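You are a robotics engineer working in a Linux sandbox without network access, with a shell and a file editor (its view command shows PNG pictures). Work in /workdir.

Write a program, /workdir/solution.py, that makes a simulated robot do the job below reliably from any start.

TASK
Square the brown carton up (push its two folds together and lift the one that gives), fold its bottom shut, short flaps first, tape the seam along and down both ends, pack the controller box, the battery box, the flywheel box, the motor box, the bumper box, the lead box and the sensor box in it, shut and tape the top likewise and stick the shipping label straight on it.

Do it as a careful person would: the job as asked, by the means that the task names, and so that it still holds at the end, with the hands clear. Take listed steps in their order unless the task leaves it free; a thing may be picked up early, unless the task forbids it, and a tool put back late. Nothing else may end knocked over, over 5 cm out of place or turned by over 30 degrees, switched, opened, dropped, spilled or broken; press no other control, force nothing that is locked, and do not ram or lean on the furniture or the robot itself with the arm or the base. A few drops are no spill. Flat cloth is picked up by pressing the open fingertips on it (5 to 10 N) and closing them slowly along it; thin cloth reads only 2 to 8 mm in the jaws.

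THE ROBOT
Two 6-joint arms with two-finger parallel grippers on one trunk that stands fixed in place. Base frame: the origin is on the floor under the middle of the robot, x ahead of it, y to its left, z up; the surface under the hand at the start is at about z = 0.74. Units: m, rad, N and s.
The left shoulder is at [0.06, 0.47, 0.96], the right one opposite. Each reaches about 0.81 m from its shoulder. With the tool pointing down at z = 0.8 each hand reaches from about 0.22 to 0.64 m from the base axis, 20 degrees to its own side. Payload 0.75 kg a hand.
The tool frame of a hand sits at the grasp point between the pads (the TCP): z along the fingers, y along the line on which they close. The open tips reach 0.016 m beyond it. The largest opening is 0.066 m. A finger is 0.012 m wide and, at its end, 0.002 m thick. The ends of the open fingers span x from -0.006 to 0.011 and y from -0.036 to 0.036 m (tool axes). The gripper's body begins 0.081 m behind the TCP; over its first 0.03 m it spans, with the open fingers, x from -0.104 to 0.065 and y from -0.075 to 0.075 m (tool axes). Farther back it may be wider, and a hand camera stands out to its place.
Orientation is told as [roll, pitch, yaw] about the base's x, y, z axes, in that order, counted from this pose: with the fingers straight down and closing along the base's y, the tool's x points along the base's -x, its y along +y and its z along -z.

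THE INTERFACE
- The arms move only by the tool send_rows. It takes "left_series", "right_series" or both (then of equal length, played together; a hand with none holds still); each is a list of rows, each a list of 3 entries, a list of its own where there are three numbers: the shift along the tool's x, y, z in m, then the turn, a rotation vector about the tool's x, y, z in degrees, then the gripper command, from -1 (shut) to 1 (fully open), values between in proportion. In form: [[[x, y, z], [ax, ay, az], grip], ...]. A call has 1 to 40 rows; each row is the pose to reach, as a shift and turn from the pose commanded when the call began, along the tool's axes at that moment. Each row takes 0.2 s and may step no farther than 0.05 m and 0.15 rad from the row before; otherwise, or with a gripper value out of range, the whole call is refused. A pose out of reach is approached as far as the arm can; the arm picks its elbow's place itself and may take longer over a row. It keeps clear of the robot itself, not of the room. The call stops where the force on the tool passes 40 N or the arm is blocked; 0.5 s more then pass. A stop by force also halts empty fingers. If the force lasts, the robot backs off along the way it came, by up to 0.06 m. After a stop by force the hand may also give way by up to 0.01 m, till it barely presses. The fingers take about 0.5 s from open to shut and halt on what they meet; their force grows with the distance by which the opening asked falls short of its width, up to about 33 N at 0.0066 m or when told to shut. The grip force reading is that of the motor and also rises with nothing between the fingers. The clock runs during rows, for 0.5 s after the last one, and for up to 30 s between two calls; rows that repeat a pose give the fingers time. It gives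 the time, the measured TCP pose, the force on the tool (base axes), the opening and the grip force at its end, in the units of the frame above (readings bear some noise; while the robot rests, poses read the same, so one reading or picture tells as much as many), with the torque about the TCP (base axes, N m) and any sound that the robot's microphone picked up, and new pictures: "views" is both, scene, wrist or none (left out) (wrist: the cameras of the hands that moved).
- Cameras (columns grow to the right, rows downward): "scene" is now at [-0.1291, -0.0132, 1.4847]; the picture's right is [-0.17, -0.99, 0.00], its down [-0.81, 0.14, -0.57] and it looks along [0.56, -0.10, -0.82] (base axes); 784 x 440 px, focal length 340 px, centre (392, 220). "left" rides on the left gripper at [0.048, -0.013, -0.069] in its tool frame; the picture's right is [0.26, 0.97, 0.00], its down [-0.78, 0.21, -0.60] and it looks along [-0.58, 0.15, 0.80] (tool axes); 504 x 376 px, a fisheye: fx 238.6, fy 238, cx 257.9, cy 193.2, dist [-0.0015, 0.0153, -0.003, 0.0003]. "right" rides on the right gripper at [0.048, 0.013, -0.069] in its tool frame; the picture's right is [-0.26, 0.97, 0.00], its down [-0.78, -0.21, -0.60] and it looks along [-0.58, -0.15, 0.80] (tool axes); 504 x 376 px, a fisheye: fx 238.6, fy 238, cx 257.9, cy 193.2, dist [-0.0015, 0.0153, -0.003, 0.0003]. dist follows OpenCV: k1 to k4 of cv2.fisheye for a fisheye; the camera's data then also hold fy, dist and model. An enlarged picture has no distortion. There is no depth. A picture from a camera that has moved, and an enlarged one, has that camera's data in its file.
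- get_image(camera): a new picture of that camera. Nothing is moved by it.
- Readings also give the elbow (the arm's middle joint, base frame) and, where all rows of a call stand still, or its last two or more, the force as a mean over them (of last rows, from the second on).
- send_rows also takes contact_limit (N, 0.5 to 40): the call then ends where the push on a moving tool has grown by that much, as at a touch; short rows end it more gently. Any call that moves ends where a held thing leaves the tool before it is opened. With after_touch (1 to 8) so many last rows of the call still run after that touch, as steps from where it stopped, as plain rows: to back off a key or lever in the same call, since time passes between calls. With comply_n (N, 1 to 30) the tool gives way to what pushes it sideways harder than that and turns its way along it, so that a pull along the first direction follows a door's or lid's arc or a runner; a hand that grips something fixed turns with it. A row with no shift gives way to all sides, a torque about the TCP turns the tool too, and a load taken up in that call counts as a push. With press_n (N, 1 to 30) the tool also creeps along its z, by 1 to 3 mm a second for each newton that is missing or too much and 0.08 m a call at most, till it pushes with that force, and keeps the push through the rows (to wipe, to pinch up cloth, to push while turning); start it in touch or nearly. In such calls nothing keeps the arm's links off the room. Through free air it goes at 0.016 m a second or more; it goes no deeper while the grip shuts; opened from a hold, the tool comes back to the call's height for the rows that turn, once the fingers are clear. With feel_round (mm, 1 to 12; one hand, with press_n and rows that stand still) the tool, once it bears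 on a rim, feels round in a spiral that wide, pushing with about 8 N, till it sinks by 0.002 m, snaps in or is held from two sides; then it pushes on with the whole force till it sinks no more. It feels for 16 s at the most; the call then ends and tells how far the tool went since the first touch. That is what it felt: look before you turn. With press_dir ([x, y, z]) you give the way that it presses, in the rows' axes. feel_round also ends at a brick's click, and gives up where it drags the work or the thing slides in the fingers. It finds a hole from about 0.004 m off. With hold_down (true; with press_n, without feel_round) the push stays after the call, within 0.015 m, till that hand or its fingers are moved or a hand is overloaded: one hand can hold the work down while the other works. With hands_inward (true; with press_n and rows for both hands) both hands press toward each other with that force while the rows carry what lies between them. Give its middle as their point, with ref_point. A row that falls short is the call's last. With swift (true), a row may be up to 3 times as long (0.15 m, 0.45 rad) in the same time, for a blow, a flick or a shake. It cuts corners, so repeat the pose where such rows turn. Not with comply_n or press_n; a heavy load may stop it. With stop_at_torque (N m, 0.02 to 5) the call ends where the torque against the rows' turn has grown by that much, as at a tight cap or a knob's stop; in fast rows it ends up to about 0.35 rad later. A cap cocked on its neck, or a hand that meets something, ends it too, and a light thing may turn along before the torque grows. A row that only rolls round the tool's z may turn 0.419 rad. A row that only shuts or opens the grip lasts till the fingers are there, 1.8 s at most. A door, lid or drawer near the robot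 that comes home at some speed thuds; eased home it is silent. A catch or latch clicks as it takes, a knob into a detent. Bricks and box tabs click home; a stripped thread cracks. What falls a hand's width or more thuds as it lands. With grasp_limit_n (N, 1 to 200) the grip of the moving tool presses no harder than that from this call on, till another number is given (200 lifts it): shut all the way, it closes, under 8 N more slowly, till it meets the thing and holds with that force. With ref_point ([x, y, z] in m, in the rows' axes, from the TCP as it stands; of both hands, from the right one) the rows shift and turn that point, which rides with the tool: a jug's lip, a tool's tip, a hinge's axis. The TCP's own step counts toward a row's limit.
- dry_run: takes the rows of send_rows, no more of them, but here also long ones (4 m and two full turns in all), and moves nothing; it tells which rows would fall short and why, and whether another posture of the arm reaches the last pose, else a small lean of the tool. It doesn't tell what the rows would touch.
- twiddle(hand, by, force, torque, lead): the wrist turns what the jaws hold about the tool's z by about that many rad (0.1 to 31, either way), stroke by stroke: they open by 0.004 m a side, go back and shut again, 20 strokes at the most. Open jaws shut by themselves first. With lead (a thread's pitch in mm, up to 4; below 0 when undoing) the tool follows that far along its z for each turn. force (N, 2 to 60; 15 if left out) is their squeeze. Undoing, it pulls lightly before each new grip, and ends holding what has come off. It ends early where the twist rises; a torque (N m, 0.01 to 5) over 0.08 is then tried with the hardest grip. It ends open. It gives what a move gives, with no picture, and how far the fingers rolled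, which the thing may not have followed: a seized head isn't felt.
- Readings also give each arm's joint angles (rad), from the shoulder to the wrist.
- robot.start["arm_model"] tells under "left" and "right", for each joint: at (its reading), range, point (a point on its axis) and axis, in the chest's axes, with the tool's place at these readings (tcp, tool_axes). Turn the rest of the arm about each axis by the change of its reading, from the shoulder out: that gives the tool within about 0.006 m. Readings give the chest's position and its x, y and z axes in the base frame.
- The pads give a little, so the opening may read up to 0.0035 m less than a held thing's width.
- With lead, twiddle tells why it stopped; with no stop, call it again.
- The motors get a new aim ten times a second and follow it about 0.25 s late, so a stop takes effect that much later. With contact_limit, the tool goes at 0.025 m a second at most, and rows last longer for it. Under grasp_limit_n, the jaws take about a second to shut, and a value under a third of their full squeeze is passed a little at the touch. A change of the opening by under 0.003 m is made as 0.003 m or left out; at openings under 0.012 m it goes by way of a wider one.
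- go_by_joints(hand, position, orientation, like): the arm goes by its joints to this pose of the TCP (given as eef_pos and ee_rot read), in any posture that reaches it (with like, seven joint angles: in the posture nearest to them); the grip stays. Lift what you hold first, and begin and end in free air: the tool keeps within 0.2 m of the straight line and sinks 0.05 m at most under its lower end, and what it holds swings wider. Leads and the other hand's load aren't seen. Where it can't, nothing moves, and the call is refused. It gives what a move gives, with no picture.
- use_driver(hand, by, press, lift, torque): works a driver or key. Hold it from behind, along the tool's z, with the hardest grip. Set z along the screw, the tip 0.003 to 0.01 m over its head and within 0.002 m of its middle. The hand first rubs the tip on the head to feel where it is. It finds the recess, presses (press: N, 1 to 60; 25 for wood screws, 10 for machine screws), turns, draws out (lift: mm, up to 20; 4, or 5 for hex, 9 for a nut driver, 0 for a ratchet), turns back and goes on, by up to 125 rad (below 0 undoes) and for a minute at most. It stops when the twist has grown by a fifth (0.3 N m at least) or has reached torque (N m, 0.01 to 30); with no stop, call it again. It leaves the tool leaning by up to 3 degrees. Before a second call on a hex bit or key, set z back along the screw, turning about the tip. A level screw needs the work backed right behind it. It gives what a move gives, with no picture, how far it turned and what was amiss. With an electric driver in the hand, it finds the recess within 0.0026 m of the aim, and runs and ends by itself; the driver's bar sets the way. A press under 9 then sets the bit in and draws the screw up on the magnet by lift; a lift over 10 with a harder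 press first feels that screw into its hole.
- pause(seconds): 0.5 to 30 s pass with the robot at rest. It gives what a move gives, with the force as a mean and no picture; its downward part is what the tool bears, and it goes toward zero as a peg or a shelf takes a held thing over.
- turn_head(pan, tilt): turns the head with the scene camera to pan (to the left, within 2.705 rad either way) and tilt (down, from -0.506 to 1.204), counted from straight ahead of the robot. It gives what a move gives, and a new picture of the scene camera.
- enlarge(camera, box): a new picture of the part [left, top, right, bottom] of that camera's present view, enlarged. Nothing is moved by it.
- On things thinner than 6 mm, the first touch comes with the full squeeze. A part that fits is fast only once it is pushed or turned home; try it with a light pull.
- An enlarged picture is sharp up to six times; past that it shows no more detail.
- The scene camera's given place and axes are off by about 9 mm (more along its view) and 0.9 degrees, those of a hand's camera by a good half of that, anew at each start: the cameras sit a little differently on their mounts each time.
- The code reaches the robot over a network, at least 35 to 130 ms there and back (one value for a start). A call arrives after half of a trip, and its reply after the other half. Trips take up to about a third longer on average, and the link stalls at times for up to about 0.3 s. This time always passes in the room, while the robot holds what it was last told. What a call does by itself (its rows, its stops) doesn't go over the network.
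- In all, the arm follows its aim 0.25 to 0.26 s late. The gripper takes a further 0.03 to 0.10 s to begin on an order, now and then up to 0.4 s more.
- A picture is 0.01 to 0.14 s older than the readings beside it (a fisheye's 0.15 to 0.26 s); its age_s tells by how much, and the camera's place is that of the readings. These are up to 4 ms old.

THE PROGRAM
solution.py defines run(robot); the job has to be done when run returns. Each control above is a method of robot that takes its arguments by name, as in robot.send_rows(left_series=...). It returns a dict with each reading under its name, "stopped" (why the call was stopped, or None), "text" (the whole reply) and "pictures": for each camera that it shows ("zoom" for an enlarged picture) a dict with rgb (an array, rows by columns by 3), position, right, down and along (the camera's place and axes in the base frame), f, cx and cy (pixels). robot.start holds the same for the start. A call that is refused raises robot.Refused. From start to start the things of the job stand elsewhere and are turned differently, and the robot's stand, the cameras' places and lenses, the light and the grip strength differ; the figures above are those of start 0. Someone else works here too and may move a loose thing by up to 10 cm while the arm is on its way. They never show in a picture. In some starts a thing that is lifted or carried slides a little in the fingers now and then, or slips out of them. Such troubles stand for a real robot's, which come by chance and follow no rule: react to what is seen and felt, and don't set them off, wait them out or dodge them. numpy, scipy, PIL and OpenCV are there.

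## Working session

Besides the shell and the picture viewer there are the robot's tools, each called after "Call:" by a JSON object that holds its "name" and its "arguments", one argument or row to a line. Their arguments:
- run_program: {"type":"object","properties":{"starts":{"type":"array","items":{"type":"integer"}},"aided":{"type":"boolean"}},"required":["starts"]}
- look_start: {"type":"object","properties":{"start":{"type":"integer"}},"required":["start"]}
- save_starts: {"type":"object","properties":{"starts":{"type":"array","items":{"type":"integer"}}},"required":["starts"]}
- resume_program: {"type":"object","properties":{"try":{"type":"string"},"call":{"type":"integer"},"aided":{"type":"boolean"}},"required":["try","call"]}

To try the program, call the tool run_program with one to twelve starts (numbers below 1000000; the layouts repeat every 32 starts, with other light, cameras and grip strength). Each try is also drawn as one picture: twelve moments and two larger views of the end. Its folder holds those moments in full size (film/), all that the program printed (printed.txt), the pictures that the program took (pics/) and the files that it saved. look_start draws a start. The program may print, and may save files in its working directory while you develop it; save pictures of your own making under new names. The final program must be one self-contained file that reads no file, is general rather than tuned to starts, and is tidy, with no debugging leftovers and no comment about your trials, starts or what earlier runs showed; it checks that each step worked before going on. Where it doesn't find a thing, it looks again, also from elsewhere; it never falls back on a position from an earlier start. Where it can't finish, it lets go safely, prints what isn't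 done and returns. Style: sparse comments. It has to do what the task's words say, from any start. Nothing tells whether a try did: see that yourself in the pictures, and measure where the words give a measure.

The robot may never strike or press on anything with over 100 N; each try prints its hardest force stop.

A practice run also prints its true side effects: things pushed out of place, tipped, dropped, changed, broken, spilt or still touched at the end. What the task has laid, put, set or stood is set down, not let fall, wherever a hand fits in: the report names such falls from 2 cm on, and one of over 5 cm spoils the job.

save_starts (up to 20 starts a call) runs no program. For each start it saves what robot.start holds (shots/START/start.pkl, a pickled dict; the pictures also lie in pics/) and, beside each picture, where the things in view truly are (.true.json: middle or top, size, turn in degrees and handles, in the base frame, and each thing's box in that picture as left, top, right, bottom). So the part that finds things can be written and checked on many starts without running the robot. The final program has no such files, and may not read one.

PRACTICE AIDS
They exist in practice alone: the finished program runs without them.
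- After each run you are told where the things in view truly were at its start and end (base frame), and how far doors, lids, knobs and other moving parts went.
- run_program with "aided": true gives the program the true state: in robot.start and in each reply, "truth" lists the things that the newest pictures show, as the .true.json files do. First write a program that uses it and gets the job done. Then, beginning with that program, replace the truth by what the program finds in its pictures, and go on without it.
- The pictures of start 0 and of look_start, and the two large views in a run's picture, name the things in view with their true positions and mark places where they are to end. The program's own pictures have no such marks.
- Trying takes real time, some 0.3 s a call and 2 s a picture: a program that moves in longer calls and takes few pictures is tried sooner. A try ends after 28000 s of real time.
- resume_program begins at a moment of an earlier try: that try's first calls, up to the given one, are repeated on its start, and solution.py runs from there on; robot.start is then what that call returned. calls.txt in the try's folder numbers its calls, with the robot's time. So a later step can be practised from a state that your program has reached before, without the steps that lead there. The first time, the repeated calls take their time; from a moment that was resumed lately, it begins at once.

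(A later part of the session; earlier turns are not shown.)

```bash
cd /workdir && cat off.py; sed -n 1,330p src/see.py
```

```text
exec(open('/workdir/plan1.py').read().split("if __name__")[0])
import zlib
log=lambda *a: None
def loadck(f):
    n,name,truth,st=pickle.loads(zlib.decompress(open(f,'rb').read())); r=types.SimpleNamespace(n=n,truth=truth); return thaw(st,{},r)
def why(g,h,path,ignore=()):
    path=densify(path); arm=g.arm[h]; out=[]
    gap=max(arm.gap if a.gap is None else a.gap for a in path)
    for q in arm.postures(path[:1])[:,0]:
        Q=arm.track(path,q); m=np.nan_to_num(np.minimum(Q-LIMITS[:,0],LIMITS[:,1]-Q),nan=-9); i,k=np.unravel_index(m.argmin(),m.shape)
        c=g.clearance(h,np.nan_to_num(Q),(*ignore,OTHER[h]),gap)
        out.append(f"m{m.min():.2f}(j{k}@{i}/{len(Q)}) el{np.nanmin(Q[:,2]):.2f} w{np.nanmin(np.abs(Q[:,4])):.2f}@{np.nanargmin(np.abs(Q[:,4])) if np.isfinite(Q[:,4]).any() else -1} c{c.min()*1000:.0f}@{c.argmin()}")
    return " | ".join(out)
def sview(j,f):
    p=load(f); return View(p,*Eyes.scene_camera(p,j.eyes.error),j.eyes.white['scene'])
def overlay(v,field,pieces,reach=.004):
    im=np.clip(v.picture['rgb']*1.4,0,255).astype(np.uint8).copy(); P,A=v.outline(pieces,.006); good,n,t=v.edges(field,P,A,reach*v.scale(P[0]))
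    for p,g in zip(v.project(P),good): cv2.circle(im,(int(p[0]),int(p[1])),1,(0,255,0) if g else (255,0,255),-1)
    return im
def grey(f): return np.dstack([np.where(np.isnan(f),0,f*255),np.nan_to_num(f)*255,np.where(np.isnan(f),160,f*255)]).astype(np.uint8)


# ------------------------------------------------------------------ shapes

BOXES = {  # size, and hue as (red - green, green - blue) of the colour scaled to a top of 1
    "controller": ((0.078, 0.052, 0.024), (-0.18, -0.43)),
    "battery": ((0.088, 0.042, 0.032), (0.18, 0.60)),
    "flywheel": ((0.056, 0.056, 0.020), None),
    "motor": ((0.050, 0.050, 0.038), (0.65, 0.03)),
    "bumper": ((0.064, 0.044, 0.028), (0.47, 0.32)),
    "lead": ((0.070, 0.040, 0.026), (-0.47, 0.33)),
    "sensor": ((0.052, 0.038, 0.022), (0.24, -0.42)),
}
ARM_ERRORS = np.repeat((0.015, 0.05, 0.005, 0.004, 0.008), 3)  # arm joints, wrist joints, base, camera place and turn
CARD, RED, TAPE = (0.19, 0.215), (0.62, 0.04), (0.29, 0.31)


def cuboid(x, y, z):
    return np.array(list(itertools.product(x, y, z)), float)


def prism(profile, near, far=None):
    """A profile in x and z, drawn out along y."""
    return np.array([(x, y, z) for x, z in profile for y in (-near, far or near)])


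def disc(x, y, radius, z):
    return np.array([(x + radius * np.cos(a), y + radius * np.sin(a), k) for a in np.arange(24) * np.pi / 12 for k in z])


def placed(shape, centre, yaw):
    return [centre + piece @ rot_z(rad(yaw)).T for piece in shape]


FLAT = [prism([(-0.205, 0), (-0.205, 0.008), (-0.035, 0.014), (0.205, 0.014), (0.205, 0.006), (0.035, 0)], 0.0485),
        prism([(-0.201, 0.004), (-0.201, 0.008), (-0.039, 0.014), (-0.039, 0.01)], 0.1327),
        prism([(-0.031, 0.01), (-0.031, 0.014), (0.201, 0.014), (0.201, 0.01)], 0.1365),
        prism([(-0.201, 0), (-0.201, 0.004), (0.031, 0.004), (0.031, 0)], 0.1365),
        prism([(0.039, 0), (0.039, 0.004), (0.201, 0.01), (0.201, 0.006)], 0.1327)]
GUN = [cuboid((-0.063, 0.065), (-0.011, 0.011), (0.014, 0.044)), disc(0.125, 0.023, 0.037, (0.055,))]
GUN_RESTS = (0, 0, 0.029), (90, 8, 0.02), (180, 4, 0.022), (270, 20, 0.032), (270, -48, 0.168)
FEEDER = [cuboid((-0.06, 0.06), (-0.034, 0.075), (0, 0.072))]
LABEL = [cuboid((-0.038, 0.038), (-0.057, 0.057), (0.075,))]
ON_FLAPS, UPRIGHT = 0.187, 0.105  # height of the upper hinges over the table
LEFT, NEAR, RIGHT, FAR = SIDES = (0, 90, 180, 270)  # the carton's walls, as turns from its axis
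CLOSED = (90, 90, 90, 90)


def section(notch, shear=90):
    """The outline of the four walls, or of the narrower flaps, with the end walls at that angle."""
    up, out = heading(shear)[:2], heading(shear - 90)[:2]
    return [p for i in (-1, 1) for k in (-1, 1) for p in (vec(i * (0.12 - notch), k * 0.004) + k * 0.085 * up,
                                                          vec(i * 0.12, 0) + k * (0.085 - notch) * up + i * 0.004 * out)]


def fallen_gun(roll, pitch, height):
    """The gun's handle, roll, tape, the two faces of its core and its side plate; rolled about the handle, its nose raised."""
    R, z = rot_y(-rad(pitch)) @ expm(rad(roll) * EX), (0.005, 0.054)
    tape = np.vstack([disc(0.176, 0.03, 0.002, z), disc(0.231, -0.04, 0.012, z)])
    plate = np.array([(0.051, -0.022, 0), (0.051, 0.034, 0), (0.156, 0.032, 0), (0.234, -0.039, 0), (0.227, -0.049, 0)])
    pieces = GUN[0], disc(0.126, 0.023, 0.054, z), tape, GUN[1], GUN[1] - 0.051 * EZ, plate
    return [(piece - 0.029 * EZ) @ R.T + height * EZ for piece in pieces]


def tube(shear, far):
    """The lying carton, its end walls raised by that angle; `far` is how far it reaches beyond its walls' middle."""
    middle = vec(0, 0.004) + 0.085 * heading(shear)[:2]
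    return [prism(section(0, shear) + middle, 0.0485), prism(section(0.004, shear) + middle, 0.135, far)]


class Carton:
    """The standing carton: its middle on the table, its long axis, its rim's height and its upper flaps' angles."""

    def __init__(self, centre, axis, rim, angles=(0, 0, 0, 0)):
        self.centre, self.axis, self.rim, self.angles = vec(*centre[:2], TABLE), axis, rim, angles

    def out(self, side):
        return heading(self.axis + side)

    def at(self, along=0.0, near=0.0, up=0.0):
        return self.centre + along * self.out(LEFT) + near * self.out(NEAR) + (self.rim + up) * EZ

    def toward(self, centre, axis, share=1.0):
        return Carton(self.centre + share * (centre - self.centre), self.axis + share * (axis - self.axis), self.rim, self.angles)

    def on_flap(self, side, angle, reach=0.062, off=0.0):
        """A point over the outer face of a flap that is folded in by that angle."""
        out, c, s = self.out(side), np.cos(rad(angle)), np.sin(rad(angle))
        hinge = self.at() + (0.087 * out if side % 180 else 0.122 * out - 0.004 * EZ)
        return hinge + reach * (c * EZ - s * out) + (0.002 + off) * (c * out + s * EZ)

    def shape(self, angles):
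        """Convex pieces of its silhouette; with its bottom taped it keeps a slight skew."""
        own, skew = Carton((0, 0), 0, self.rim - TABLE), np.eye(3)
        skew[1, 0] = 0.035 * (self.rim == UPRIGHT)
        parts = ((0.004, (0, self.rim)), (0, (self.rim - 0.099, self.rim - 0.002)))
        walls = [[(*p, z) for p in section(notch) for z in heights] for notch, heights in parts]
        flaps = [[own.on_flap(side, angle, reach, off) + k * (0.116 if side % 180 else 0.081) * own.out(side + 90)
                  for reach, off, k in cuboid((0, 0.082), (-0.004, 0), (-1, 1))] for side, angle in zip(SIDES, angles)]
        return [piece @ skew for piece in walls + flaps]

    def block(self):
        height = self.rim + max(0.004, 0.086 * np.cos(rad(min(self.angles))))
        return Block(self.centre + height / 2 * EZ, self.axis, (0.248, 0.178, height))


# ------------------------------------------------------------------ pictures

class View:
    """A picture, where its camera truly was, and its colours relative to the table's."""

    def __init__(self, picture, position=None, axes=None, white=None, brink=None):
        self.picture, self.brink = picture, brink
        self.position = picture["position"] if position is None else position
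        self.axes = camera_axes(picture) if axes is None else axes
        self.rgb = cv2.GaussianBlur(picture["rgb"].astype(np.float32), (0, 0), 0.8) + 4
        self.white = self.table_colour() if white is None else white
        tint = self.rgb / self.white
        top = tint.max(-1)
        self.hue = -np.diff(tint, axis=-1) / top[..., None]
        pale = top[(norm(self.hue) < 0.06) & (top > 0.45)]
        self.light = top / (np.percentile(pale, 70) if pale.size > 0.05 * top.size else 1)

    def project(self, points):
        pic, d = self.picture, (points - self.position) @ self.axes
        if pic.get("model") == "fisheye":
            r = norm(d[..., :2]) + 1e-12
            t = np.arctan2(r, d[..., 2])
            scale = t * np.polyval([*pic["dist"][::-1], 1], t * t) / r
        else:
            scale = 1 / np.maximum(d[..., 2], 1e-3)
        return d[..., :2] * scale[..., None] * (pic["f"], pic.get("fy", pic["f"])) + (pic["cx"], pic["cy"])

    def point(self, pixel, z):
        """Where the ray of a pixel comes to the height z."""
        pic = self.picture
        d = (pixel - vec(pic["cx"], pic["cy"])) / pic["f"] + 1e-9
        ray = self.axes @ vec(*d, norm(d) / np.tan(norm(d)) if pic.get("model") == "fisheye" else 1)
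        return self.position + ray * (z - self.position[2]) / ray[2]

    def scale(self, point):
        return self.picture["f"] / norm(point - self.position)

    @staticmethod
    def sample(image, pixels, outside=np.nan):
        return map_coordinates(image, [pixels[..., 1] - 0.5, pixels[..., 0] - 0.5], order=1, cval=outside)

    def read(self, image, points):
        return self.sample(image, self.project(points))

    def table_colour(self):
        points = cuboid(np.linspace(0.3, 0.68, 30), np.linspace(-0.6, 0.4, 60), (TABLE,))
        colours = np.stack([self.read(self.rgb[..., k], points) for k in range(3)], -1)
        colours = colours[np.isfinite(colours[:, 0])]
        return np.median(colours[colours.min(1) > np.percentile(colours.min(1), 75)], 0)

    def likeness(self, hue):
        """How much each pixel has of a hue, from 0 to 1; None stands for black."""
        if hue is None:
            return np.clip((0.68 - self.light) / 0.3, 0, 1) * np.clip((0.2 - norm(self.hue)) / 0.06, 0, 1)
        hue = np.array(hue, np.float32)
        share = self.hue @ hue / (hue @ hue)
        off = norm(self.hue - share[..., None] * hue) / (0.035 + 0.075 * norm(hue))
        fits = np.clip(2 - off, 0, 1) * np.clip((1.7 - share) / 0.25, 0, 1) * np.clip((self.light - 0.14) / 0.06, 0, 1)
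        return np.clip(share, 0, 1) * fits

    def box_field(self, name):
        """The likeness to a box's colour. Card passes for a pale orange and shadow for a pale black; both are left out."""
        field = self.likeness(BOXES[name][1])
        if name == "flywheel" and self.picture.get("model") == "fisheye":
            return field * np.clip((0.56 - self.light) / 0.2, 0, 1)
        return cv2.dilate(np.clip((field - 0.62) / 0.22, 0, 1), np.ones((3, 3), np.uint8)) if name == "bumper" else field

    def card(self):
        """The likeness to card; NaN where something dark stands before it, and on the table's brown edge."""
        dark = (self.light < 0.3) & (norm(self.hue) < 0.15)
        dark = cv2.morphologyEx(dark.astype(np.uint8), cv2.MORPH_OPEN, np.ones((9, 9), np.uint8))
        if self.brink is not None:
            (a, b, c), pic = self.brink @ camera_axes(self.picture), self.picture
            rows, columns = np.indices(dark.shape)
            dark[a * (columns - pic["cx"]) + b * (rows - pic["cy"]) + c * pic["f"] < 0] = 1
        return np.where(cv2.dilate(dark, np.ones((5, 5), np.uint8)), np.float32("nan"), self.likeness(CARD))

    def outline(self, pieces, spacing=0.005):
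        """Points on the silhouette of convex pieces, and its direction at each."""
        axes = frame(np.vstack(pieces).mean(0) - self.position, x=EY)

        def flat(points):
            d = (points - self.position) @ axes
            return d[..., :2] / d[..., 2:]

        rings = [v[cv2.convexHull(flat(v).astype(np.float32) * 1000, returnPoints=False)[:, 0]] for v in pieces]
        found = []
        for ring in rings:
            for a, b in zip(ring, np.roll(ring, -1, 0)):
                n = int(round(norm(b - a) / spacing))
                found += [np.r_[a + (b - a) * (k + 0.5) / n, unit(b - a)] for k in range(n)]
        points, along = np.hsplit(np.array(found), 2)
        beside = flat(points) + 0.002 * unit(flat(points + 0.001 * along) - flat(points))[:, ::-1] * (1, -1)
        keep = np.ones(len(points), bool)
        for ring in rings:
            a = flat(ring)
            outward = (np.roll(a, -1, 0) - a)[:, ::-1] * (1, -1)
            keep &= ((beside[:, None] - a) * outward).sum(-1).max(1) > 0
        return points[keep], along[keep]

    def normals(self, points, along):
        pixels = self.project(points)
        return pixels, unit(self.project(points + 0.001 * along) - pixels)[:, ::-1] * (1, -1)

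    def edges(self, field, points, along, reach):
        """The steps in a field near outline points: which have one, their normals, and the pixels of the steps."""
        pixels, normal = self.normals(points, along)
        offsets = np.arange(-np.ceil(reach) - 4, np.ceil(reach) + 4.1, 0.5)
        profile = self.sample(field, pixels[:, None] + normal[:, None] * offsets[:, None])
        total = np.cumsum(np.nan_to_num(profile), 1)
        step = (2 * total[:, 6:-6] - total[:, :-12] - total[:, 12:]) / 6
        step[np.isnan(profile[:, :-12] + profile[:, 12:])] = 0
        offsets = offsets[6:-6] + 0.25
        best = np.argmax((step * (1 - 0.25 * np.abs(offsets) / offsets.max()))[:, 1:-1], 1) + 1
        a, b, c = (step[np.arange(len(step)), best + k] for k in (-1, 0, 1))
        at = offsets[best] + 0.25 * np.clip((a - c) / np.minimum(a - 2 * b + c, -1e-6), -2, 2)
        return (b > 0.33) & (b >= a - 0.01) & (b >= c - 0.01), normal, pixels + normal * at[:, None]

    def search(self, field, shape, centre, yaws, radius, step):
        """The place on a grid round the centre, and the yaw, at which a shape's outline has the most contrast."""
        grid = np.arange(-radius, radius + step / 2, step)
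        shifts, width = cuboid(grid, grid, (0,)), max(2.0, 0.8 * step * self.scale(centre))
        total, known = (cv2.GaussianBlur(k.astype(np.float32), (0, 0), width / 2) for k in (np.nan_to_num(field), np.isfinite(field)))
        field, best = np.where(known > 0.3, total / np.maximum(known, 0.3), np.nan), (-9.0,)
        for yaw in yaws:
            points, along = self.outline(placed(shape, centre, yaw), max(0.006, 1.2 * step))
            normal, pixels = self.normals(points, along)[1] * width, self.project(points + shifts[:, None])
            score = np.nan_to_num(self.sample(field, pixels - normal) - self.sample(field, pixels + normal)).mean(1)
            best = max(best, (score.max(), centre + shifts[score.argmax()], yaw), key=lambda b: b[0])
        return best[1:]

    def fit(self, field, shape, centre, yaw, reaches=(0.008, 0.004, 0.003)):
        """Slides a shape onto the edges of a field; gives its place, its yaw and the share of its outline found."""
        scale, share = self.scale(centre), 0.0
        for reach in reaches:
            points, along = self.outline(placed(shape, centre, yaw), 0.003)
            good, normal, target = self.edges(field, points, along, reach * scale)
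            if good.sum() < 12:
                return centre, yaw, 0.0

            def misfit(x):
                moved = centre + vec(x[0], x[1], 0) + (points[good] - centre) @ rot_z(x[2]).T
                return np.r_[((self.project(moved) - target[good]) * normal[good]).sum(1) / scale / reach, x * (3, 3, 0.3)]

            result = least_squares(misfit, np.zeros(3), loss="cauchy", f_scale=0.3, x_scale=(1, 1, 10))
            if norm(result.x[:2]) > 0.005 + 2 * reach:
                return centre, yaw, 0.0
            centre, yaw = centre + vec(*result.x[:2], 0), yaw + np.degrees(result.x[2])
            visible = max(np.isfinite(self.read(field, points)).sum(), 0.6 * len(points))
            share = np.clip(2 - 2 * np.abs(result.fun[:-3]), 0, 1).sum() / visible
        return centre, yaw, share

    def blobs(self, field, area, z):
        """Middles of the patches of a field that are about as large as an area, the largest first."""
        size = 1 + 2 * int(0.005 * self.scale(vec(0.45, 0, TABLE)))
        mask = cv2.morphologyEx((field > 0.6).astype(np.uint8), cv2.MORPH_CLOSE, np.ones((size, size), np.uint8))
        stats, middles = cv2.connectedComponentsWithStats(mask)[2:]
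        found = [(n, self.point(middle + 0.5, z)) for n, middle in zip(stats[1:, 4], middles[1:]) if n > 15]
        found = [(n / self.scale(p) ** 2 / area, p) for n, p in found if 0.2 < p[0] < 0.85 and -0.8 < p[1] < 0.75]
        return [p for n, p in sorted(found, key=lambda f: -f[0]) if 0.12 < n < 8]

    def find_box(self, name, near=None, floor=TABLE, cover=()):
        """The box as a Block, on whichever face it lies, and how well it fits. With no place to go by, it must be in full view."""
        size, field, best = BOXES[name][0], self.box_field(name), (None, 0.0)
        spots = [near] if near is not None else [
            spot for spot in self.blobs(field, size[0] * size[1], floor + 0.015)
            if all(block.distance(np.linspace(spot, self.position, 100)).min() > 0 for block in cover)]
        for order in ((0, 1, 2), (0, 2, 1), (1, 2, 0)):
            x, y, z = (size[k] for k in order)
            shape = [CORNERS * (x, y, z) / 2]
            for spot in spots[:6]:
                spot = vec(*spot[:2], floor + z / 2)
                centre, yaw, share = self.fit(field, shape, *self.search(field, shape, spot, range(0, 180, 12), 0.024, 0.004))
                inside = self.read(field, centre + cuboid(*[np.linspace(-0.45, 0.45, 6)] * 3) * (x, y, z) @ rot_z(rad(yaw)).T)
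                filled = (inside if near is None else np.nan_to_num(inside)).mean() > 0.4
                if filled and share > best[1] + 0.1 * (best[0] is not None and best[0].size[2] != z):
                    best = Block(centre, yaw, (x, y, z)), share
            if best[1] > 0.8:
                break
        return best

    def has_swung(self, name, hand, corners):
        """Whether the box in a hand has clearly swung round the pads; its corners are those it had in the tool frame."""
        field = cv2.morphologyEx(self.box_field(name), cv2.MORPH_CLOSE, np.ones((9, 9), np.uint8)) - 0.4
        rim = np.linspace(corners[:, None], corners, 5).reshape(-1, 3)

        def cover(angle, slid):
            pixels = self.project(hand.p + ((rim - PAD) @ rot_y(rad(angle)).T + PAD + slid * EZ) @ hand.R.T)
            return field[cv2.fillConvexPoly(np.zeros(field.shape, np.uint8), cv2.convexHull(np.int32(pixels)), 1) > 0]

        angles = np.arange(-72, 73, 8)
        scores = np.array([max(cover(angle, slid).sum() for slid in (-0.004, 0.002, 0.008)) for angle in angles]) / cover(0, 0).size
        log("   swing", angles[scores.argmax()], round(scores.max() - scores[np.abs(angles) < 20].max(), 3), round(scores.max(), 2))  #D
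        return scores.max() > scores[np.abs(angles) < 20].max() + 0.025

    def find_flat(self, centre=None, yaw=None, radius=0.024):
        field = self.card()
        if centre is None:
            centre, yaw = self.search(field, FLAT, vec(0.42, -0.1, TABLE), range(-138, -41, 6), 0.3, 0.02)
        guess = self.search(field, FLAT, centre, yaw + np.arange(-9, 10, 3), radius, radius / 5)
        return self.fit(field, FLAT, *guess, reaches=(0.012, 0.006, 0.003))

    def find_card(self, build, options, centre, yaw, enough=0.72):
        """The option whose shape fits the card best, near a place or else farther off: (option, centre, yaw, share)."""
        field = self.card()

        def fitted(option, wide):
            shape = build(option)
            guess = self.search(field, shape, centre, yaw + np.arange(-40, 41, 10), 0.144, 0.016) if wide else (centre, yaw)
            guess = self.search(field, shape, guess[0], guess[1] + np.arange(-8, 9, 4), 0.024, 0.006)
            return (option, *self.fit(field, shape, *guess, reaches=(0.012, 0.007)))

        near = max((fitted(option, False) for option in options), key=lambda f: f[3])
        if near[3] > enough:
            return near
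        far = max((fitted(option, True) for option in options), key=lambda f: f[3])
        log("   wide", round(near[3], 2), round(far[3], 2), round(1000 * norm(far[1] - near[1])))  #D
        return far if far[3] > near[3] + 0.12 * (near[3] > 0.45) else near

    def find_gun(self):
        field = self.likeness(RED)
        fits = [self.fit(field, GUN, *self.search(field, GUN, vec(*spot[:2], TABLE), range(-60, 61, 5), 0.03, 0.006))
                for spot in self.blobs(field, 0.005, TABLE + 0.03)[:5]]
        return max(fits, key=lambda f: f[2], default=(None, 0.0, 0.0))
```

```bash
cd /workdir && cat plan1.py | head -30; cat src/dev.py | head -60; ls runs/158_start158/ runs/158_start158/pics | head -60; ls runs/158_start158/pics | grep -c left; for f in runs/1[2-5]*/log.txt; do grep -H -A1 "   swing" $f | grep -v "^--" | paste - - ; done | awk '{print}' | grep -vE "held shift \[ *-?[0-4]\. +-?[0-9]\. +-?[0-4]\.\]" | sed 's/runs.[^ ]*log.txt-//' | cut -c1-150
```

```text
# offline planning check of clear() with true positions
exec(open('tools.py').read()); exec(compile(open('src/paths.py').read(),'src/paths.py','exec')); exec(compile(open('src/job.py').read()+open('src/job2.py').read(),'job','exec'))
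import types,time
log=lambda *a: None
EDG=[[0.23, 0.5], [0.23, 0.44], [0.25, 0.51], [0.25, 0.55], [0.23, 0.5], [0.22, 0.5], [0.29, 0.61], [0.29, 0.59], [0.23, 0.42], [0.22, 0.65], [0.26, 0.45], [0.23, 0.53], [0.26, 0.55], [0.29, 0.56], [0.23, 0.5], [0.25, 0.55]]
def world(n):
    T=things(n); j=Job(types.SimpleNamespace(start=pickle.load(open(f'shots/{n}/start.pkl','rb')))); g=j.rig; g.last=dict(g.last)
    for h in HANDS: g.last[h+'_joint angles']=np.insert(REST,2,0); g.arm[h].lose(REST)
    g.rest=lambda *a: None; j.survey=lambda: None; j.edges=EDG[n]
    t=T['brown carton inside']; u=heading(t['yaw']); j.flat=(vec(*t['top'][:2],TABLE)+.085*u+.045*np.cross(EZ,u),t['yaw']); j.things['flat']=on_table(*j.flat,(.41,.273,.012))
    for k in BOXES:
        if k+' box' in T: t=T[k+' box']; j.things[k]=Block(t['centre'],t['yaw'],t['size'])
        else: j.things[k]=on_table(vec(.6,-.1,0),30,BOXES[k][0])
    t=T.get('red tape gun')
    if t: c=vec(*t['handles'][0][:2],TABLE); j.note_gun(types.SimpleNamespace(find_gun=lambda:(c,t['yaw'],1)))
    elif not j.note_gun(View(g.robot.start['pictures']['scene'])): j.note_gun(types.SimpleNamespace(find_gun=lambda:(vec(.38,-.44,TABLE),0,1)))
    t=T.get('shipping label',dict(centre=(.68,-.33),yaw=-90)); j.note_label(types.SimpleNamespace(find_label=lambda k:(vec(*t['centre'][:2],TABLE),t['yaw'],1)))
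    return j
if __name__=='__main__':
  ims=[]
  for n in range(16):
    j=world(n); out=[]; t0=time.time(); im=np.full((240,420,3),255,np.uint8)
    def poly(b,c,th=1): P=b.corners()[[0,2,6,4]]; cv2.polylines(im,[np.int32(np.c_[(.68-P[:,1])*400,(.75-P[:,0])*400])],True,c,th)
    for k in BOXES: poly(j.things[k],(180,180,180))
    j.take=lambda h,name,how,q: out.append(f'{name[:3]}{h[0]}{how}') or True
    j.put=lambda h,name,spot,*a: j.things.__setitem__(name,spot)
    try: j.clear()
    except Failed as e: out.append('FAIL')
    print(n,' '.join(out).replace(', ',','),round(time.time()-t0))
    for b in j.work_room(): poly(b,(200,150,80))

# ---- dev helpers
import json, pickle, traceback, re
np.set_printoptions(precision=3, suppress=True, linewidth=170)
def log(*a):
    with open("log.txt", "a") as f: print(*a, file=f)
STATE = None
class Counter:
    def __init__(self, robot, n=0): self.r, self.n, self.start, self.Refused, self.truth = robot, n, robot.start, robot.Refused, {}; self.note(robot.start)
    def note(self, r):
        for t in r.get("truth", []): self.truth[t["name"]] = t
    def __getattr__(self, name):
        if name.startswith("__"): raise AttributeError(name)
        f = getattr(self.r, name)
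        def call(**k):
            self.n += 1
            try: r = f(**k)
            except self.Refused as e:
                self.n -= 1; log(f"   #{self.n} {name} REFUSED {str(e)[:200]}"); raise
            self.note(r)
            if r.get("stopped"): log(f"   #{self.n} {name} STOP {r['stopped'][:120]}")
            for line in r.get("text", "").split("\n"):
                if line.strip() and "allow a turn" not in line and "stops so far" not in line and "rip" not in line.replace("grip", "") and "snap" not in line and not line.startswith(("t:", "left_", "right_", "chest", "head", "truth")) and "png" not in line and name not in ("enlarge", "get_image") and not (r.get("stopped") and r["stopped"][:20] in line): log(f"   #{self.n} {name}: {line[:200]}")
            return r
        return call
def rep(g, tag, *hands):
    for h in hands or HANDS:
        a, b = g.pose(h), g.aim(h)
        log(f"{tag} #{g.robot.n} t={g.last['t']:.0f} {h[0]} tip{a.tip} e{((a.tip-b.tip)*1000).round(0)} r{np.degrees(logm(a.R@b.R.T)).round(0)} F{g.force(h).round(0)} w{g.width(h)*1000:.1f}")
def tr(g, key="carton"):
    out = []
    for t in g.robot.truth.values():
        if key in t["name"]:
            n = t["name"].replace("brown carton ", "").replace(" flap", "").replace("bottom", "b").replace("top", "t")
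            if "now" in t: out.append(f"{n}={t['now']:.0f}")
            elif "inside" not in n: out.append(f"{n}:{t.get('top', t.get('centre'))} y{t.get('yaw')} t{t.get('tilt')}")
    log("   T", "; ".join(sorted(out)))
def cmp_box(g, name, box, share, tag):
    t = g.robot.truth.get(name + " box")
    if box is None or t is None: log("   see", name, "none" if box is None else box.centre, round(share, 2), tag)
    elif tag is not False or share < 0.7: log("   see", name, {True: "near", False: "far"}.get(tag, tag), ((box.centre - t["centre"]) * 1000).round(), f"yaw {wrap(box.yaw - t['yaw'], 90):.0f} share {share:.2f}")
def cmp_grasp(g, h, name, box, how):
    t = g.robot.truth.get(name + " box"); a = g.pose(h)
    if t: log("   grasp", name, h, how, "finger-truth y", round((a.p - t["centre"]) @ a.R[:, 1] * 1000), "box", ((box.centre - t["centre"]) * 1000).round(), "lag", (g.lag(h) * 1000).round(), "w", round((g.width(h) - across(box, how[0])) * 1000, 1))
def cmp_feeder(g, was, now):
    t = g.robot.truth.get("shipping label")
    log("   label moved", ((now[0] - was[0]) * 1000).round()[:2], round(now[1] - was[1], 1), "err", t and ((now[0] - t["centre"]) * 1000).round()[:2])
def cmp_held(j):
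    h, name, home, how = j.held; t = j.rig.robot.truth.get(name + " box"); p = j.rig.pose(h); g = box_grasp(home, 0, *how)
    if t: log("   held shift", (((np.array(t["centre"]) - p.p) @ p.R - (home.centre - g.p) @ g.R) * 1000).round(), "tilt", t.get("tilt"))
def cmp_all(j):
    T = j.rig.robot.truth
    if not T: return
    out = [f"{k[:3]}{((j.things[k].centre - T[k + ' box']['centre'])[:2] * 1000).round()}{wrap(j.things[k].yaw - T[k + ' box']['yaw'], 90):.0f}" for k in BOXES if k + " box" in T]
    t = T.get("red tape gun")
    if t and j.gun: out.append(f"gun{((j.gun[0] - t['handles'][0])[:2] * 1000).round()}{j.gun[1] - t['yaw']:.0f}")
    t = T.get("shipping label")
    if t: out.append(f"label{((j.label[0] - t['centre'])[:2] * 1000).round()}{j.label[1] - t['yaw']:.0f}" if j.label else "NO LABEL")
    log("survey", " ".join(out), np.round(j.edges, 2))
def truth_of(g, name, key="now"):
runs/158_start158/:
cal.dat
calibrate.ck
calls.txt
clear.ck
film
film.png
lay_down.ck
log.txt
pack.ck
pics
printed.txt
solution.py
square.ck
stand_up.ck
survey.ck
tape_bottom1.ck
tape_bottom2.ck
turn_round1.ck
turn_upright.ck

runs/158_start158/pics:
000_left.json
000_left.png
000_right.json
000_right.png
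000_scene.json
000_scene.png
006_scene.json
006_scene.png
007_scene.json
007_scene.png
008_zoom.json
008_zoom.png
012_left.json
012_left.png
016_left.json
016_left.png
019_left.json
019_left.png
022_left.json
022_left.png
028_left.json
028_left.png
032_left.json
032_left.png
036_left.json
036_left.png
038_left.json
038_left.png
047_right.json
047_right.png
050_right.json
050_right.png
053_right.json
053_right.png
056_right.json
056_right.png
059_right.json
059_right.png
62
runs/123_start28/log.txt:   swing 0 0.0 0.46	   held shift [-2.  1.  7.] tilt 1
runs/129_start26/log.txt:   swing 0 0.0 0.52	   held shift [ 6. -8. -2.] tilt 1
runs/129_start26/log.txt:   swing 0 0.0 0.57	   held shift [ 7. -7. -2.] tilt 1
runs/129_start26/log.txt:   swing 8 0.0 0.47	   held shift [ 8. -8.  5.] tilt 17
runs/129_start28/log.txt:   swing 0 0.0 0.51	   held shift [-5.  0.  2.] tilt 3
runs/129_start28/log.txt:   swing 16 0.0 0.42	   held shift [-5.  1.  4.] tilt 18
runs/129_start30/log.txt:   swing 0 0.0 0.47	   held shift [-2. -3.  5.] tilt 1
runs/129_start31/log.txt:   swing 0 0.0 0.49	   held shift [ 3. -7.  5.] tilt 1
runs/129_start31/log.txt:   swing 8 0.0 0.46	   held shift [ 6. -7.  7.] tilt 17
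runs/130_start31/log.txt:   swing 16 0.0 0.49	   held shift [ 6. -7.  3.] tilt 19
runs/130_start41/log.txt:   swing 8 0.0 0.5	   held shift [-1. -1.  5.] tilt 17
runs/130_start50/log.txt:   swing 0 0.0 0.49	   held shift [ 6. -3.  0.] tilt 1
runs/130_start50/log.txt:   swing 16 0.0 0.51	   held shift [ 5. -3.  0.] tilt 18
runs/130_start50/log.txt:   swing 8 0.0 0.49	   held shift [ 6. -2. -2.] tilt 40
runs/130_start63/log.txt:   swing 0 0.0 0.42	   held shift [-7.  1.  2.] tilt 1
runs/130_start63/log.txt:   swing 0 0.0 0.52	   held shift [-5.  1.  4.] tilt 1
runs/136_start127/log.txt:   swing 16 0.0 0.54	   held shift [ 2. -2.  5.] tilt 18
runs/136_start127/log.txt:   swing -8 0.0 0.52	   held shift [-2. -3.  7.] tilt 40
runs/136_start53/log.txt:   swing 0 0.0 0.51	   held shift [-0.  1. -5.] tilt 1
runs/136_start53/log.txt:   swing 72 0.026 0.52	   held shift [-2.  2. -5.] tilt 19
runs/136_start56/log.txt:   swing 0 0.0 0.47	   held shift [ 5. -3.  1.] tilt 1
runs/136_start82/log.txt:   swing 0 0.0 0.57	   held shift [ 5. -6.  0.] tilt 1
runs/136_start82/log.txt:   swing 8 0.0 0.55	   held shift [ 5. -5. -2.] tilt 18
runs/136_start82/log.txt:   swing 8 0.0 0.57	   held shift [ 5. -4.  1.] tilt 40
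runs/136_start82/log.txt:   swing 0 0.0 0.5	   held shift [ 5. -5.  1.] tilt 40
runs/136_start83/log.txt:   swing 0 0.0 0.5	   held shift [10. -8. -4.] tilt 6
runs/136_start83/log.txt:   swing 0 0.0 0.55	   held shift [13. -7. -3.] tilt 0
runs/136_start83/log.txt:   swing 8 0.0 0.58	   held shift [ 9. -7. -5.] tilt 18
runs/136_start83/log.txt:   swing 0 0.0 0.51	   held shift [ 9. -8. -2.] tilt 18
runs/136_start83/log.txt:   swing 0 0.0 0.61	   held shift [ 7. -7. -5.] tilt 41
runs/136_start83/log.txt:   swing 0 0.0 0.49	   held shift [ 8. -8. -5.] tilt 40
runs/136_start83/log.txt:   swing 0 0.0 0.46	   held shift [10. -8. -1.] tilt 17
runs/136_start94/log.txt:   swing -8 0.0 0.5	   held shift [-1. -2.  7.] tilt 43
runs/137_start32/log.txt:   swing 0 0.0 0.5	   held shift [ 5. -7.  0.] tilt 1
runs/137_start32/log.txt:   swing 16 0.0 0.49	   held shift [ 5. -8.  2.] tilt 18
runs/137_start32/log.txt:   swing 0 0.0 0.5	   held shift [ 5. -8. -0.] tilt 18
runs/137_start32/log.txt:   swing 8 0.0 0.57	   held shift [ 9. -7. -1.] tilt 41
runs/137_start34/log.txt:   swing 0 0.0 0.5	   held shift [ 8. -7.  4.] tilt 2
runs/137_start34/log.txt:   swing 8 0.0 0.45	   held shift [ 5. -6.  8.] tilt 16
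runs/137_start34/log.txt:   swing 32 0.011 0.2	   held shift [ 8. -7. 28.] tilt 18
runs/137_start57/log.txt:   swing 0 0.0 0.54	   held shift [-2. -1. -6.] tilt 40
runs/137_start64/log.txt:   swing 0 0.0 0.56	   held shift [ 5. -5. -2.] tilt 1
runs/137_start64/log.txt:   swing 8 0.0 0.51	   held shift [ 6. -6.  1.] tilt 18
runs/137_start64/log.txt:   swing 32 0.005 0.54	   held shift [ 7. -5.  0.] tilt 40
runs/137_start66/log.txt:   swing 0 0.0 0.55	   held shift [ 0. -6. -6.] tilt 40
runs/137_start70/log.txt:   swing 0 0.0 0.52	   held shift [ 7. -4. -3.] tilt 0
runs/137_start70/log.txt:   swing 0 0.0 0.55	   held shift [ 5. -4. -2.] tilt 0
runs/137_start70/log.txt:   swing 8 0.0 0.52	   held shift [ 6. -4. -4.] tilt 18
runs/137_start70/log.txt:   swing 8 0.0 0.53	   held shift [ 5. -4. -4.] tilt 18
runs/137_start70/log.txt:   swing 0 0.0 0.65	   held shift [ 4. -4. -8.] tilt 41
runs/137_start70/log.txt:   swing 8 0.0 0.43	   held shift [ 9. -4. -0.] tilt 39
runs/137_start71/log.txt:   swing 0 0.0 0.49	   held shift [ 5. -5. -5.] tilt 1
runs/137_start71/log.txt:   swing 72 0.004 0.35	   held shift [18. -6. 18.] tilt 1
runs/137_start71/log.txt:   swing 16 0.0 0.47	   held shift [ 7. -6. -0.] tilt 18
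runs/137_start71/log.txt:   swing 0 0.0 0.49	   held shift [ 6. -6. -3.] tilt 18
runs/137_start71/log.txt:   swing 8 0.0 0.45	   held shift [10. -5. -0.] tilt 39
runs/137_start71/log.txt:   swing -8 0.0 0.43	   held shift [ 7. -5. -4.] tilt 18
runs/137_start75/log.txt:   swing 72 0.067 0.28	   held shift [35. -9. 23.] tilt 68
runs/138_start75/log.txt:   swing 32 0.023 0.23	   held shift [31. -8. 22.] tilt 53
runs/148_start112/log.txt:   swing 24 0.014 0.33	   held shift [14. -6. 11.] tilt 23
runs/148_start112/log.txt:   swing 0 0.0 0.53	   held shift [ 5. -5. -1.] tilt 18
runs/148_start112/log.txt:   swing -72 0.093 0.18	   held shift [-25.  -6.  27.] tilt 129
runs/148_start113/log.txt:   swing 0 0.0 0.41	   held shift [ 5. -3.  3.] tilt 18
runs/148_start114/log.txt:   swing 0 0.0 0.56	   held shift [ 5. -3. -1.] tilt 0
runs/148_start114/log.txt:   swing 0 0.0 0.51	   held shift [ 5. -5. -1.] tilt 18
runs/148_start115/log.txt:   swing 0 0.0 0.49	   held shift [ 9. -5. -0.] tilt 3
runs/148_start115/log.txt:   swing 8 0.0 0.5	   held shift [ 6. -6. -3.] tilt 18
runs/148_start115/log.txt:   swing 8 0.0 0.57	   held shift [ 8. -5. -2.] tilt 40
runs/148_start115/log.txt:   swing 0 0.0 0.5	   held shift [ 7. -6. -4.] tilt 40
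runs/148_start115/log.txt:   swing 0 0.0 0.5	   held shift [ 7. -6. -3.] tilt 18
runs/148_start116/log.txt:   swing 0 0.0 0.51	   held shift [ 5. -3. -1.] tilt 3
runs/148_start116/log.txt:   swing 0 0.0 0.59	   held shift [ 5. -3. -5.] tilt 1
runs/148_start116/log.txt:   swing 16 0.0 0.5	   held shift [ 5. -3.  1.] tilt 18
runs/148_start116/log.txt:   swing 0 0.0 0.48	   held shift [ 5. -3. -2.] tilt 18
runs/148_start116/log.txt:   swing 0 0.0 0.46	   held shift [ 6. -4. -0.] tilt 18
runs/148_start117/log.txt:   swing 0 0.0 0.49	   held shift [5. 5. 3.] tilt 1
runs/148_start118/log.txt:   swing 0 0.0 0.51	   held shift [ 7.  0. -0.] tilt 0
runs/148_start118/log.txt:   swing 24 0.004 0.59	   held shift [ 6.  1. -4.] tilt 39
runs/148_start118/log.txt:   swing 0 0.0 0.47	   held shift [ 5.  0. -2.] tilt 18
runs/148_start120/log.txt:   swing 0 0.0 0.5	   held shift [ 5. -4. -1.] tilt 1
runs/148_start120/log.txt:   swing 8 0.0 0.45	   held shift [ 5. -5.  3.] tilt 18
runs/148_start120/log.txt:   swing 8 0.0 0.5	   held shift [ 4. -4.  5.] tilt 39
runs/148_start120/log.txt:   swing -8 0.0 0.39	   held shift [ 5. -4.  2.] tilt 16
runs/149_start123/log.txt:   swing -24 0.003 0.47	   held shift [-5.  2. -3.] tilt 18
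runs/149_start124/log.txt:   swing 24 0.007 0.4	   held shift [ 5.  2. 12.] tilt 14
runs/149_start126/log.txt:   swing 0 0.0 0.45	   held shift [-2. -2.  5.] tilt 18
runs/149_start129/log.txt:   swing 0 0.0 0.52	   held shift [ 0.  4. -5.] tilt 1
runs/149_start129/log.txt:   swing 0 0.0 0.48	   held shift [-6.  4. -0.] tilt 1
runs/149_start129/log.txt:   swing -8 0.0 0.47	   held shift [-4.  3. -5.] tilt 19
runs/149_start130/log.txt:   swing 0 0.0 0.53	   held shift [ 5. -4. -2.] tilt 0
runs/149_start130/log.txt:   swing -64 0.121 0.29	   held shift [-17.  -3.  24.] tilt 99
runs/149_start130/log.txt:   swing 0 0.0 0.59	   held shift [ 6. -5. -2.] tilt 40
runs/149_start132/log.txt:   swing 0 0.0 0.54	   held shift [ 5. -3. -3.] tilt 1
runs/149_start132/log.txt:   swing 8 0.0 0.39	   held shift [ 5. -3.  1.] tilt 17
runs/149_start133/log.txt:   swing 0 0.0 0.55	   held shift [ 6.  4. -4.] tilt 1
runs/149_start134/log.txt:   swing 0 0.0 0.51	   held shift [ 6. -3. -3.] tilt 0
runs/149_start134/log.txt:   swing 0 0.0 0.53	   held shift [ 7. -3. -2.] tilt 18
runs/149_start134/log.txt:   swing 0 0.0 0.49	   held shift [ 5. -3. -0.] tilt 16
runs/149_start134/log.txt:   swing -16 0.0 0.49	   held shift [ 5. -3. -4.] tilt 18
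runs/149_start135/log.txt:   swing 0 0.0 0.51	   held shift [ 6. -5. -3.] tilt 0
runs/149_start135/log.txt:   swing 0 0.0 0.57	   held shift [ 8. -6. -4.] tilt 0
runs/149_start135/log.txt:   swing 0 0.0 0.5	   held shift [ 6. -5. -2.] tilt 18
runs/149_start135/log.txt:   swing 0 0.0 0.55	   held shift [ 6. -6. -1.] tilt 40
runs/149_start135/log.txt:   swing 0 0.0 0.46	   held shift [ 7. -5. -2.] tilt 40
runs/149_start135/log.txt:   swing -8 0.0 0.43	   held shift [ 6. -5. -4.] tilt 17
runs/150_start128/log.txt:   swing 0 0.0 0.52	   held shift [ 6. -7.  3.] tilt 43
runs/158_start158/log.txt:   swing 72 0.025 0.49	   held shift [ 55.  -3. -24.] tilt 4
runs/158_start159/log.txt:   swing 8 0.0 0.43	   held shift [-4.  0.  6.] tilt 4
runs/158_start159/log.txt:   swing -8 0.0 0.52	   held shift [-4.  1.  6.] tilt 41
runs/158_start160/log.txt:   swing 0 0.0 0.51	   held shift [ 6. -9.  0.] tilt 0
runs/158_start160/log.txt:   swing 0 0.0 0.56	   held shift [ 7. -8. -1.] tilt 0
runs/158_start160/log.txt:   swing 8 0.0 0.52	   held shift [ 5. -8. -1.] tilt 18
runs/158_start160/log.txt:   swing -8 0.0 0.51	   held shift [ 5. -9. -1.] tilt 18
runs/158_start160/log.txt:   swing 8 0.0 0.56	   held shift [10. -8. -1.] tilt 40
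runs/158_start160/log.txt:   swing 0 0.0 0.48	   held shift [ 5. -8.  0.] tilt 40
runs/158_start161/log.txt:   swing 0 0.0 0.57	   held shift [ 1.  5. -5.] tilt 1
runs/158_start162/log.txt:   swing 0 0.0 0.47	   held shift [ 2. -3.  8.] tilt 39
runs/158_start163/log.txt:   swing 16 0.0 0.44	   held shift [ 5. -5.  5.] tilt 18
runs/158_start164/log.txt:   swing 0 0.0 0.54	   held shift [ 7. -1. -6.] tilt 1
runs/158_start164/log.txt:   swing 0 0.0 0.58	   held shift [ 5. -1. -3.] tilt 1
runs/158_start165/log.txt:   swing -8 0.0 0.51	   held shift [ 2.  3. -5.] tilt 41
runs/158_start166/log.txt:   swing 0 0.0 0.51	   held shift [ 7. -2. -3.] tilt 0
runs/158_start166/log.txt:   swing 8 0.0 0.5	   held shift [ 6. -3. -2.] tilt 18
runs/158_start166/log.txt:   swing 0 0.0 0.45	   held shift [ 7. -3.  2.] tilt 17
runs/158_start166/log.txt:   swing 8 0.0 0.57	   held shift [ 7. -2. -4.] tilt 40
runs/158_start166/log.txt:   swing 0 0.0 0.48	   held shift [ 7. -4. -4.] tilt 40
runs/158_start167/log.txt:   swing 0 0.0 0.53	   held shift [ 6. -5. -4.] tilt 1
runs/158_start167/log.txt:   swing 0 0.0 0.6	   held shift [ 7. -5. -6.] tilt 1
runs/158_start167/log.txt:   swing 8 0.0 0.53	   held shift [ 7. -6. -3.] tilt 18
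runs/158_start167/log.txt:   swing 16 0.0 0.52	   held shift [ 8. -6. -2.] tilt 18
runs/158_start167/log.txt:   swing 8 0.0 0.66	   held shift [ 5. -6. -8.] tilt 37
runs/158_start167/log.txt:   swing 0 0.0 0.49	   held shift [ 6. -5. -3.] tilt 40
runs/158_start167/log.txt:   swing 16 0.0 0.46	   held shift [ 7. -6. -5.] tilt 18
runs/158_start168/log.txt:   swing 0 0.0 0.47	   held shift [-6. -1.  1.] tilt 0
runs/158_start168/log.txt:   swing 0 0.0 0.52	   held shift [-4. -3.  6.] tilt 1
runs/158_start168/log.txt:   swing 8 0.0 0.45	   held shift [-2. -1.  7.] tilt 14
runs/158_start168/log.txt:   swing 0 0.0 0.46	   held shift [-2. -1.  5.] tilt 14
runs/158_start169/log.txt:   swing 8 0.0 0.48	   held shift [-6. -3.  3.] tilt 18
```

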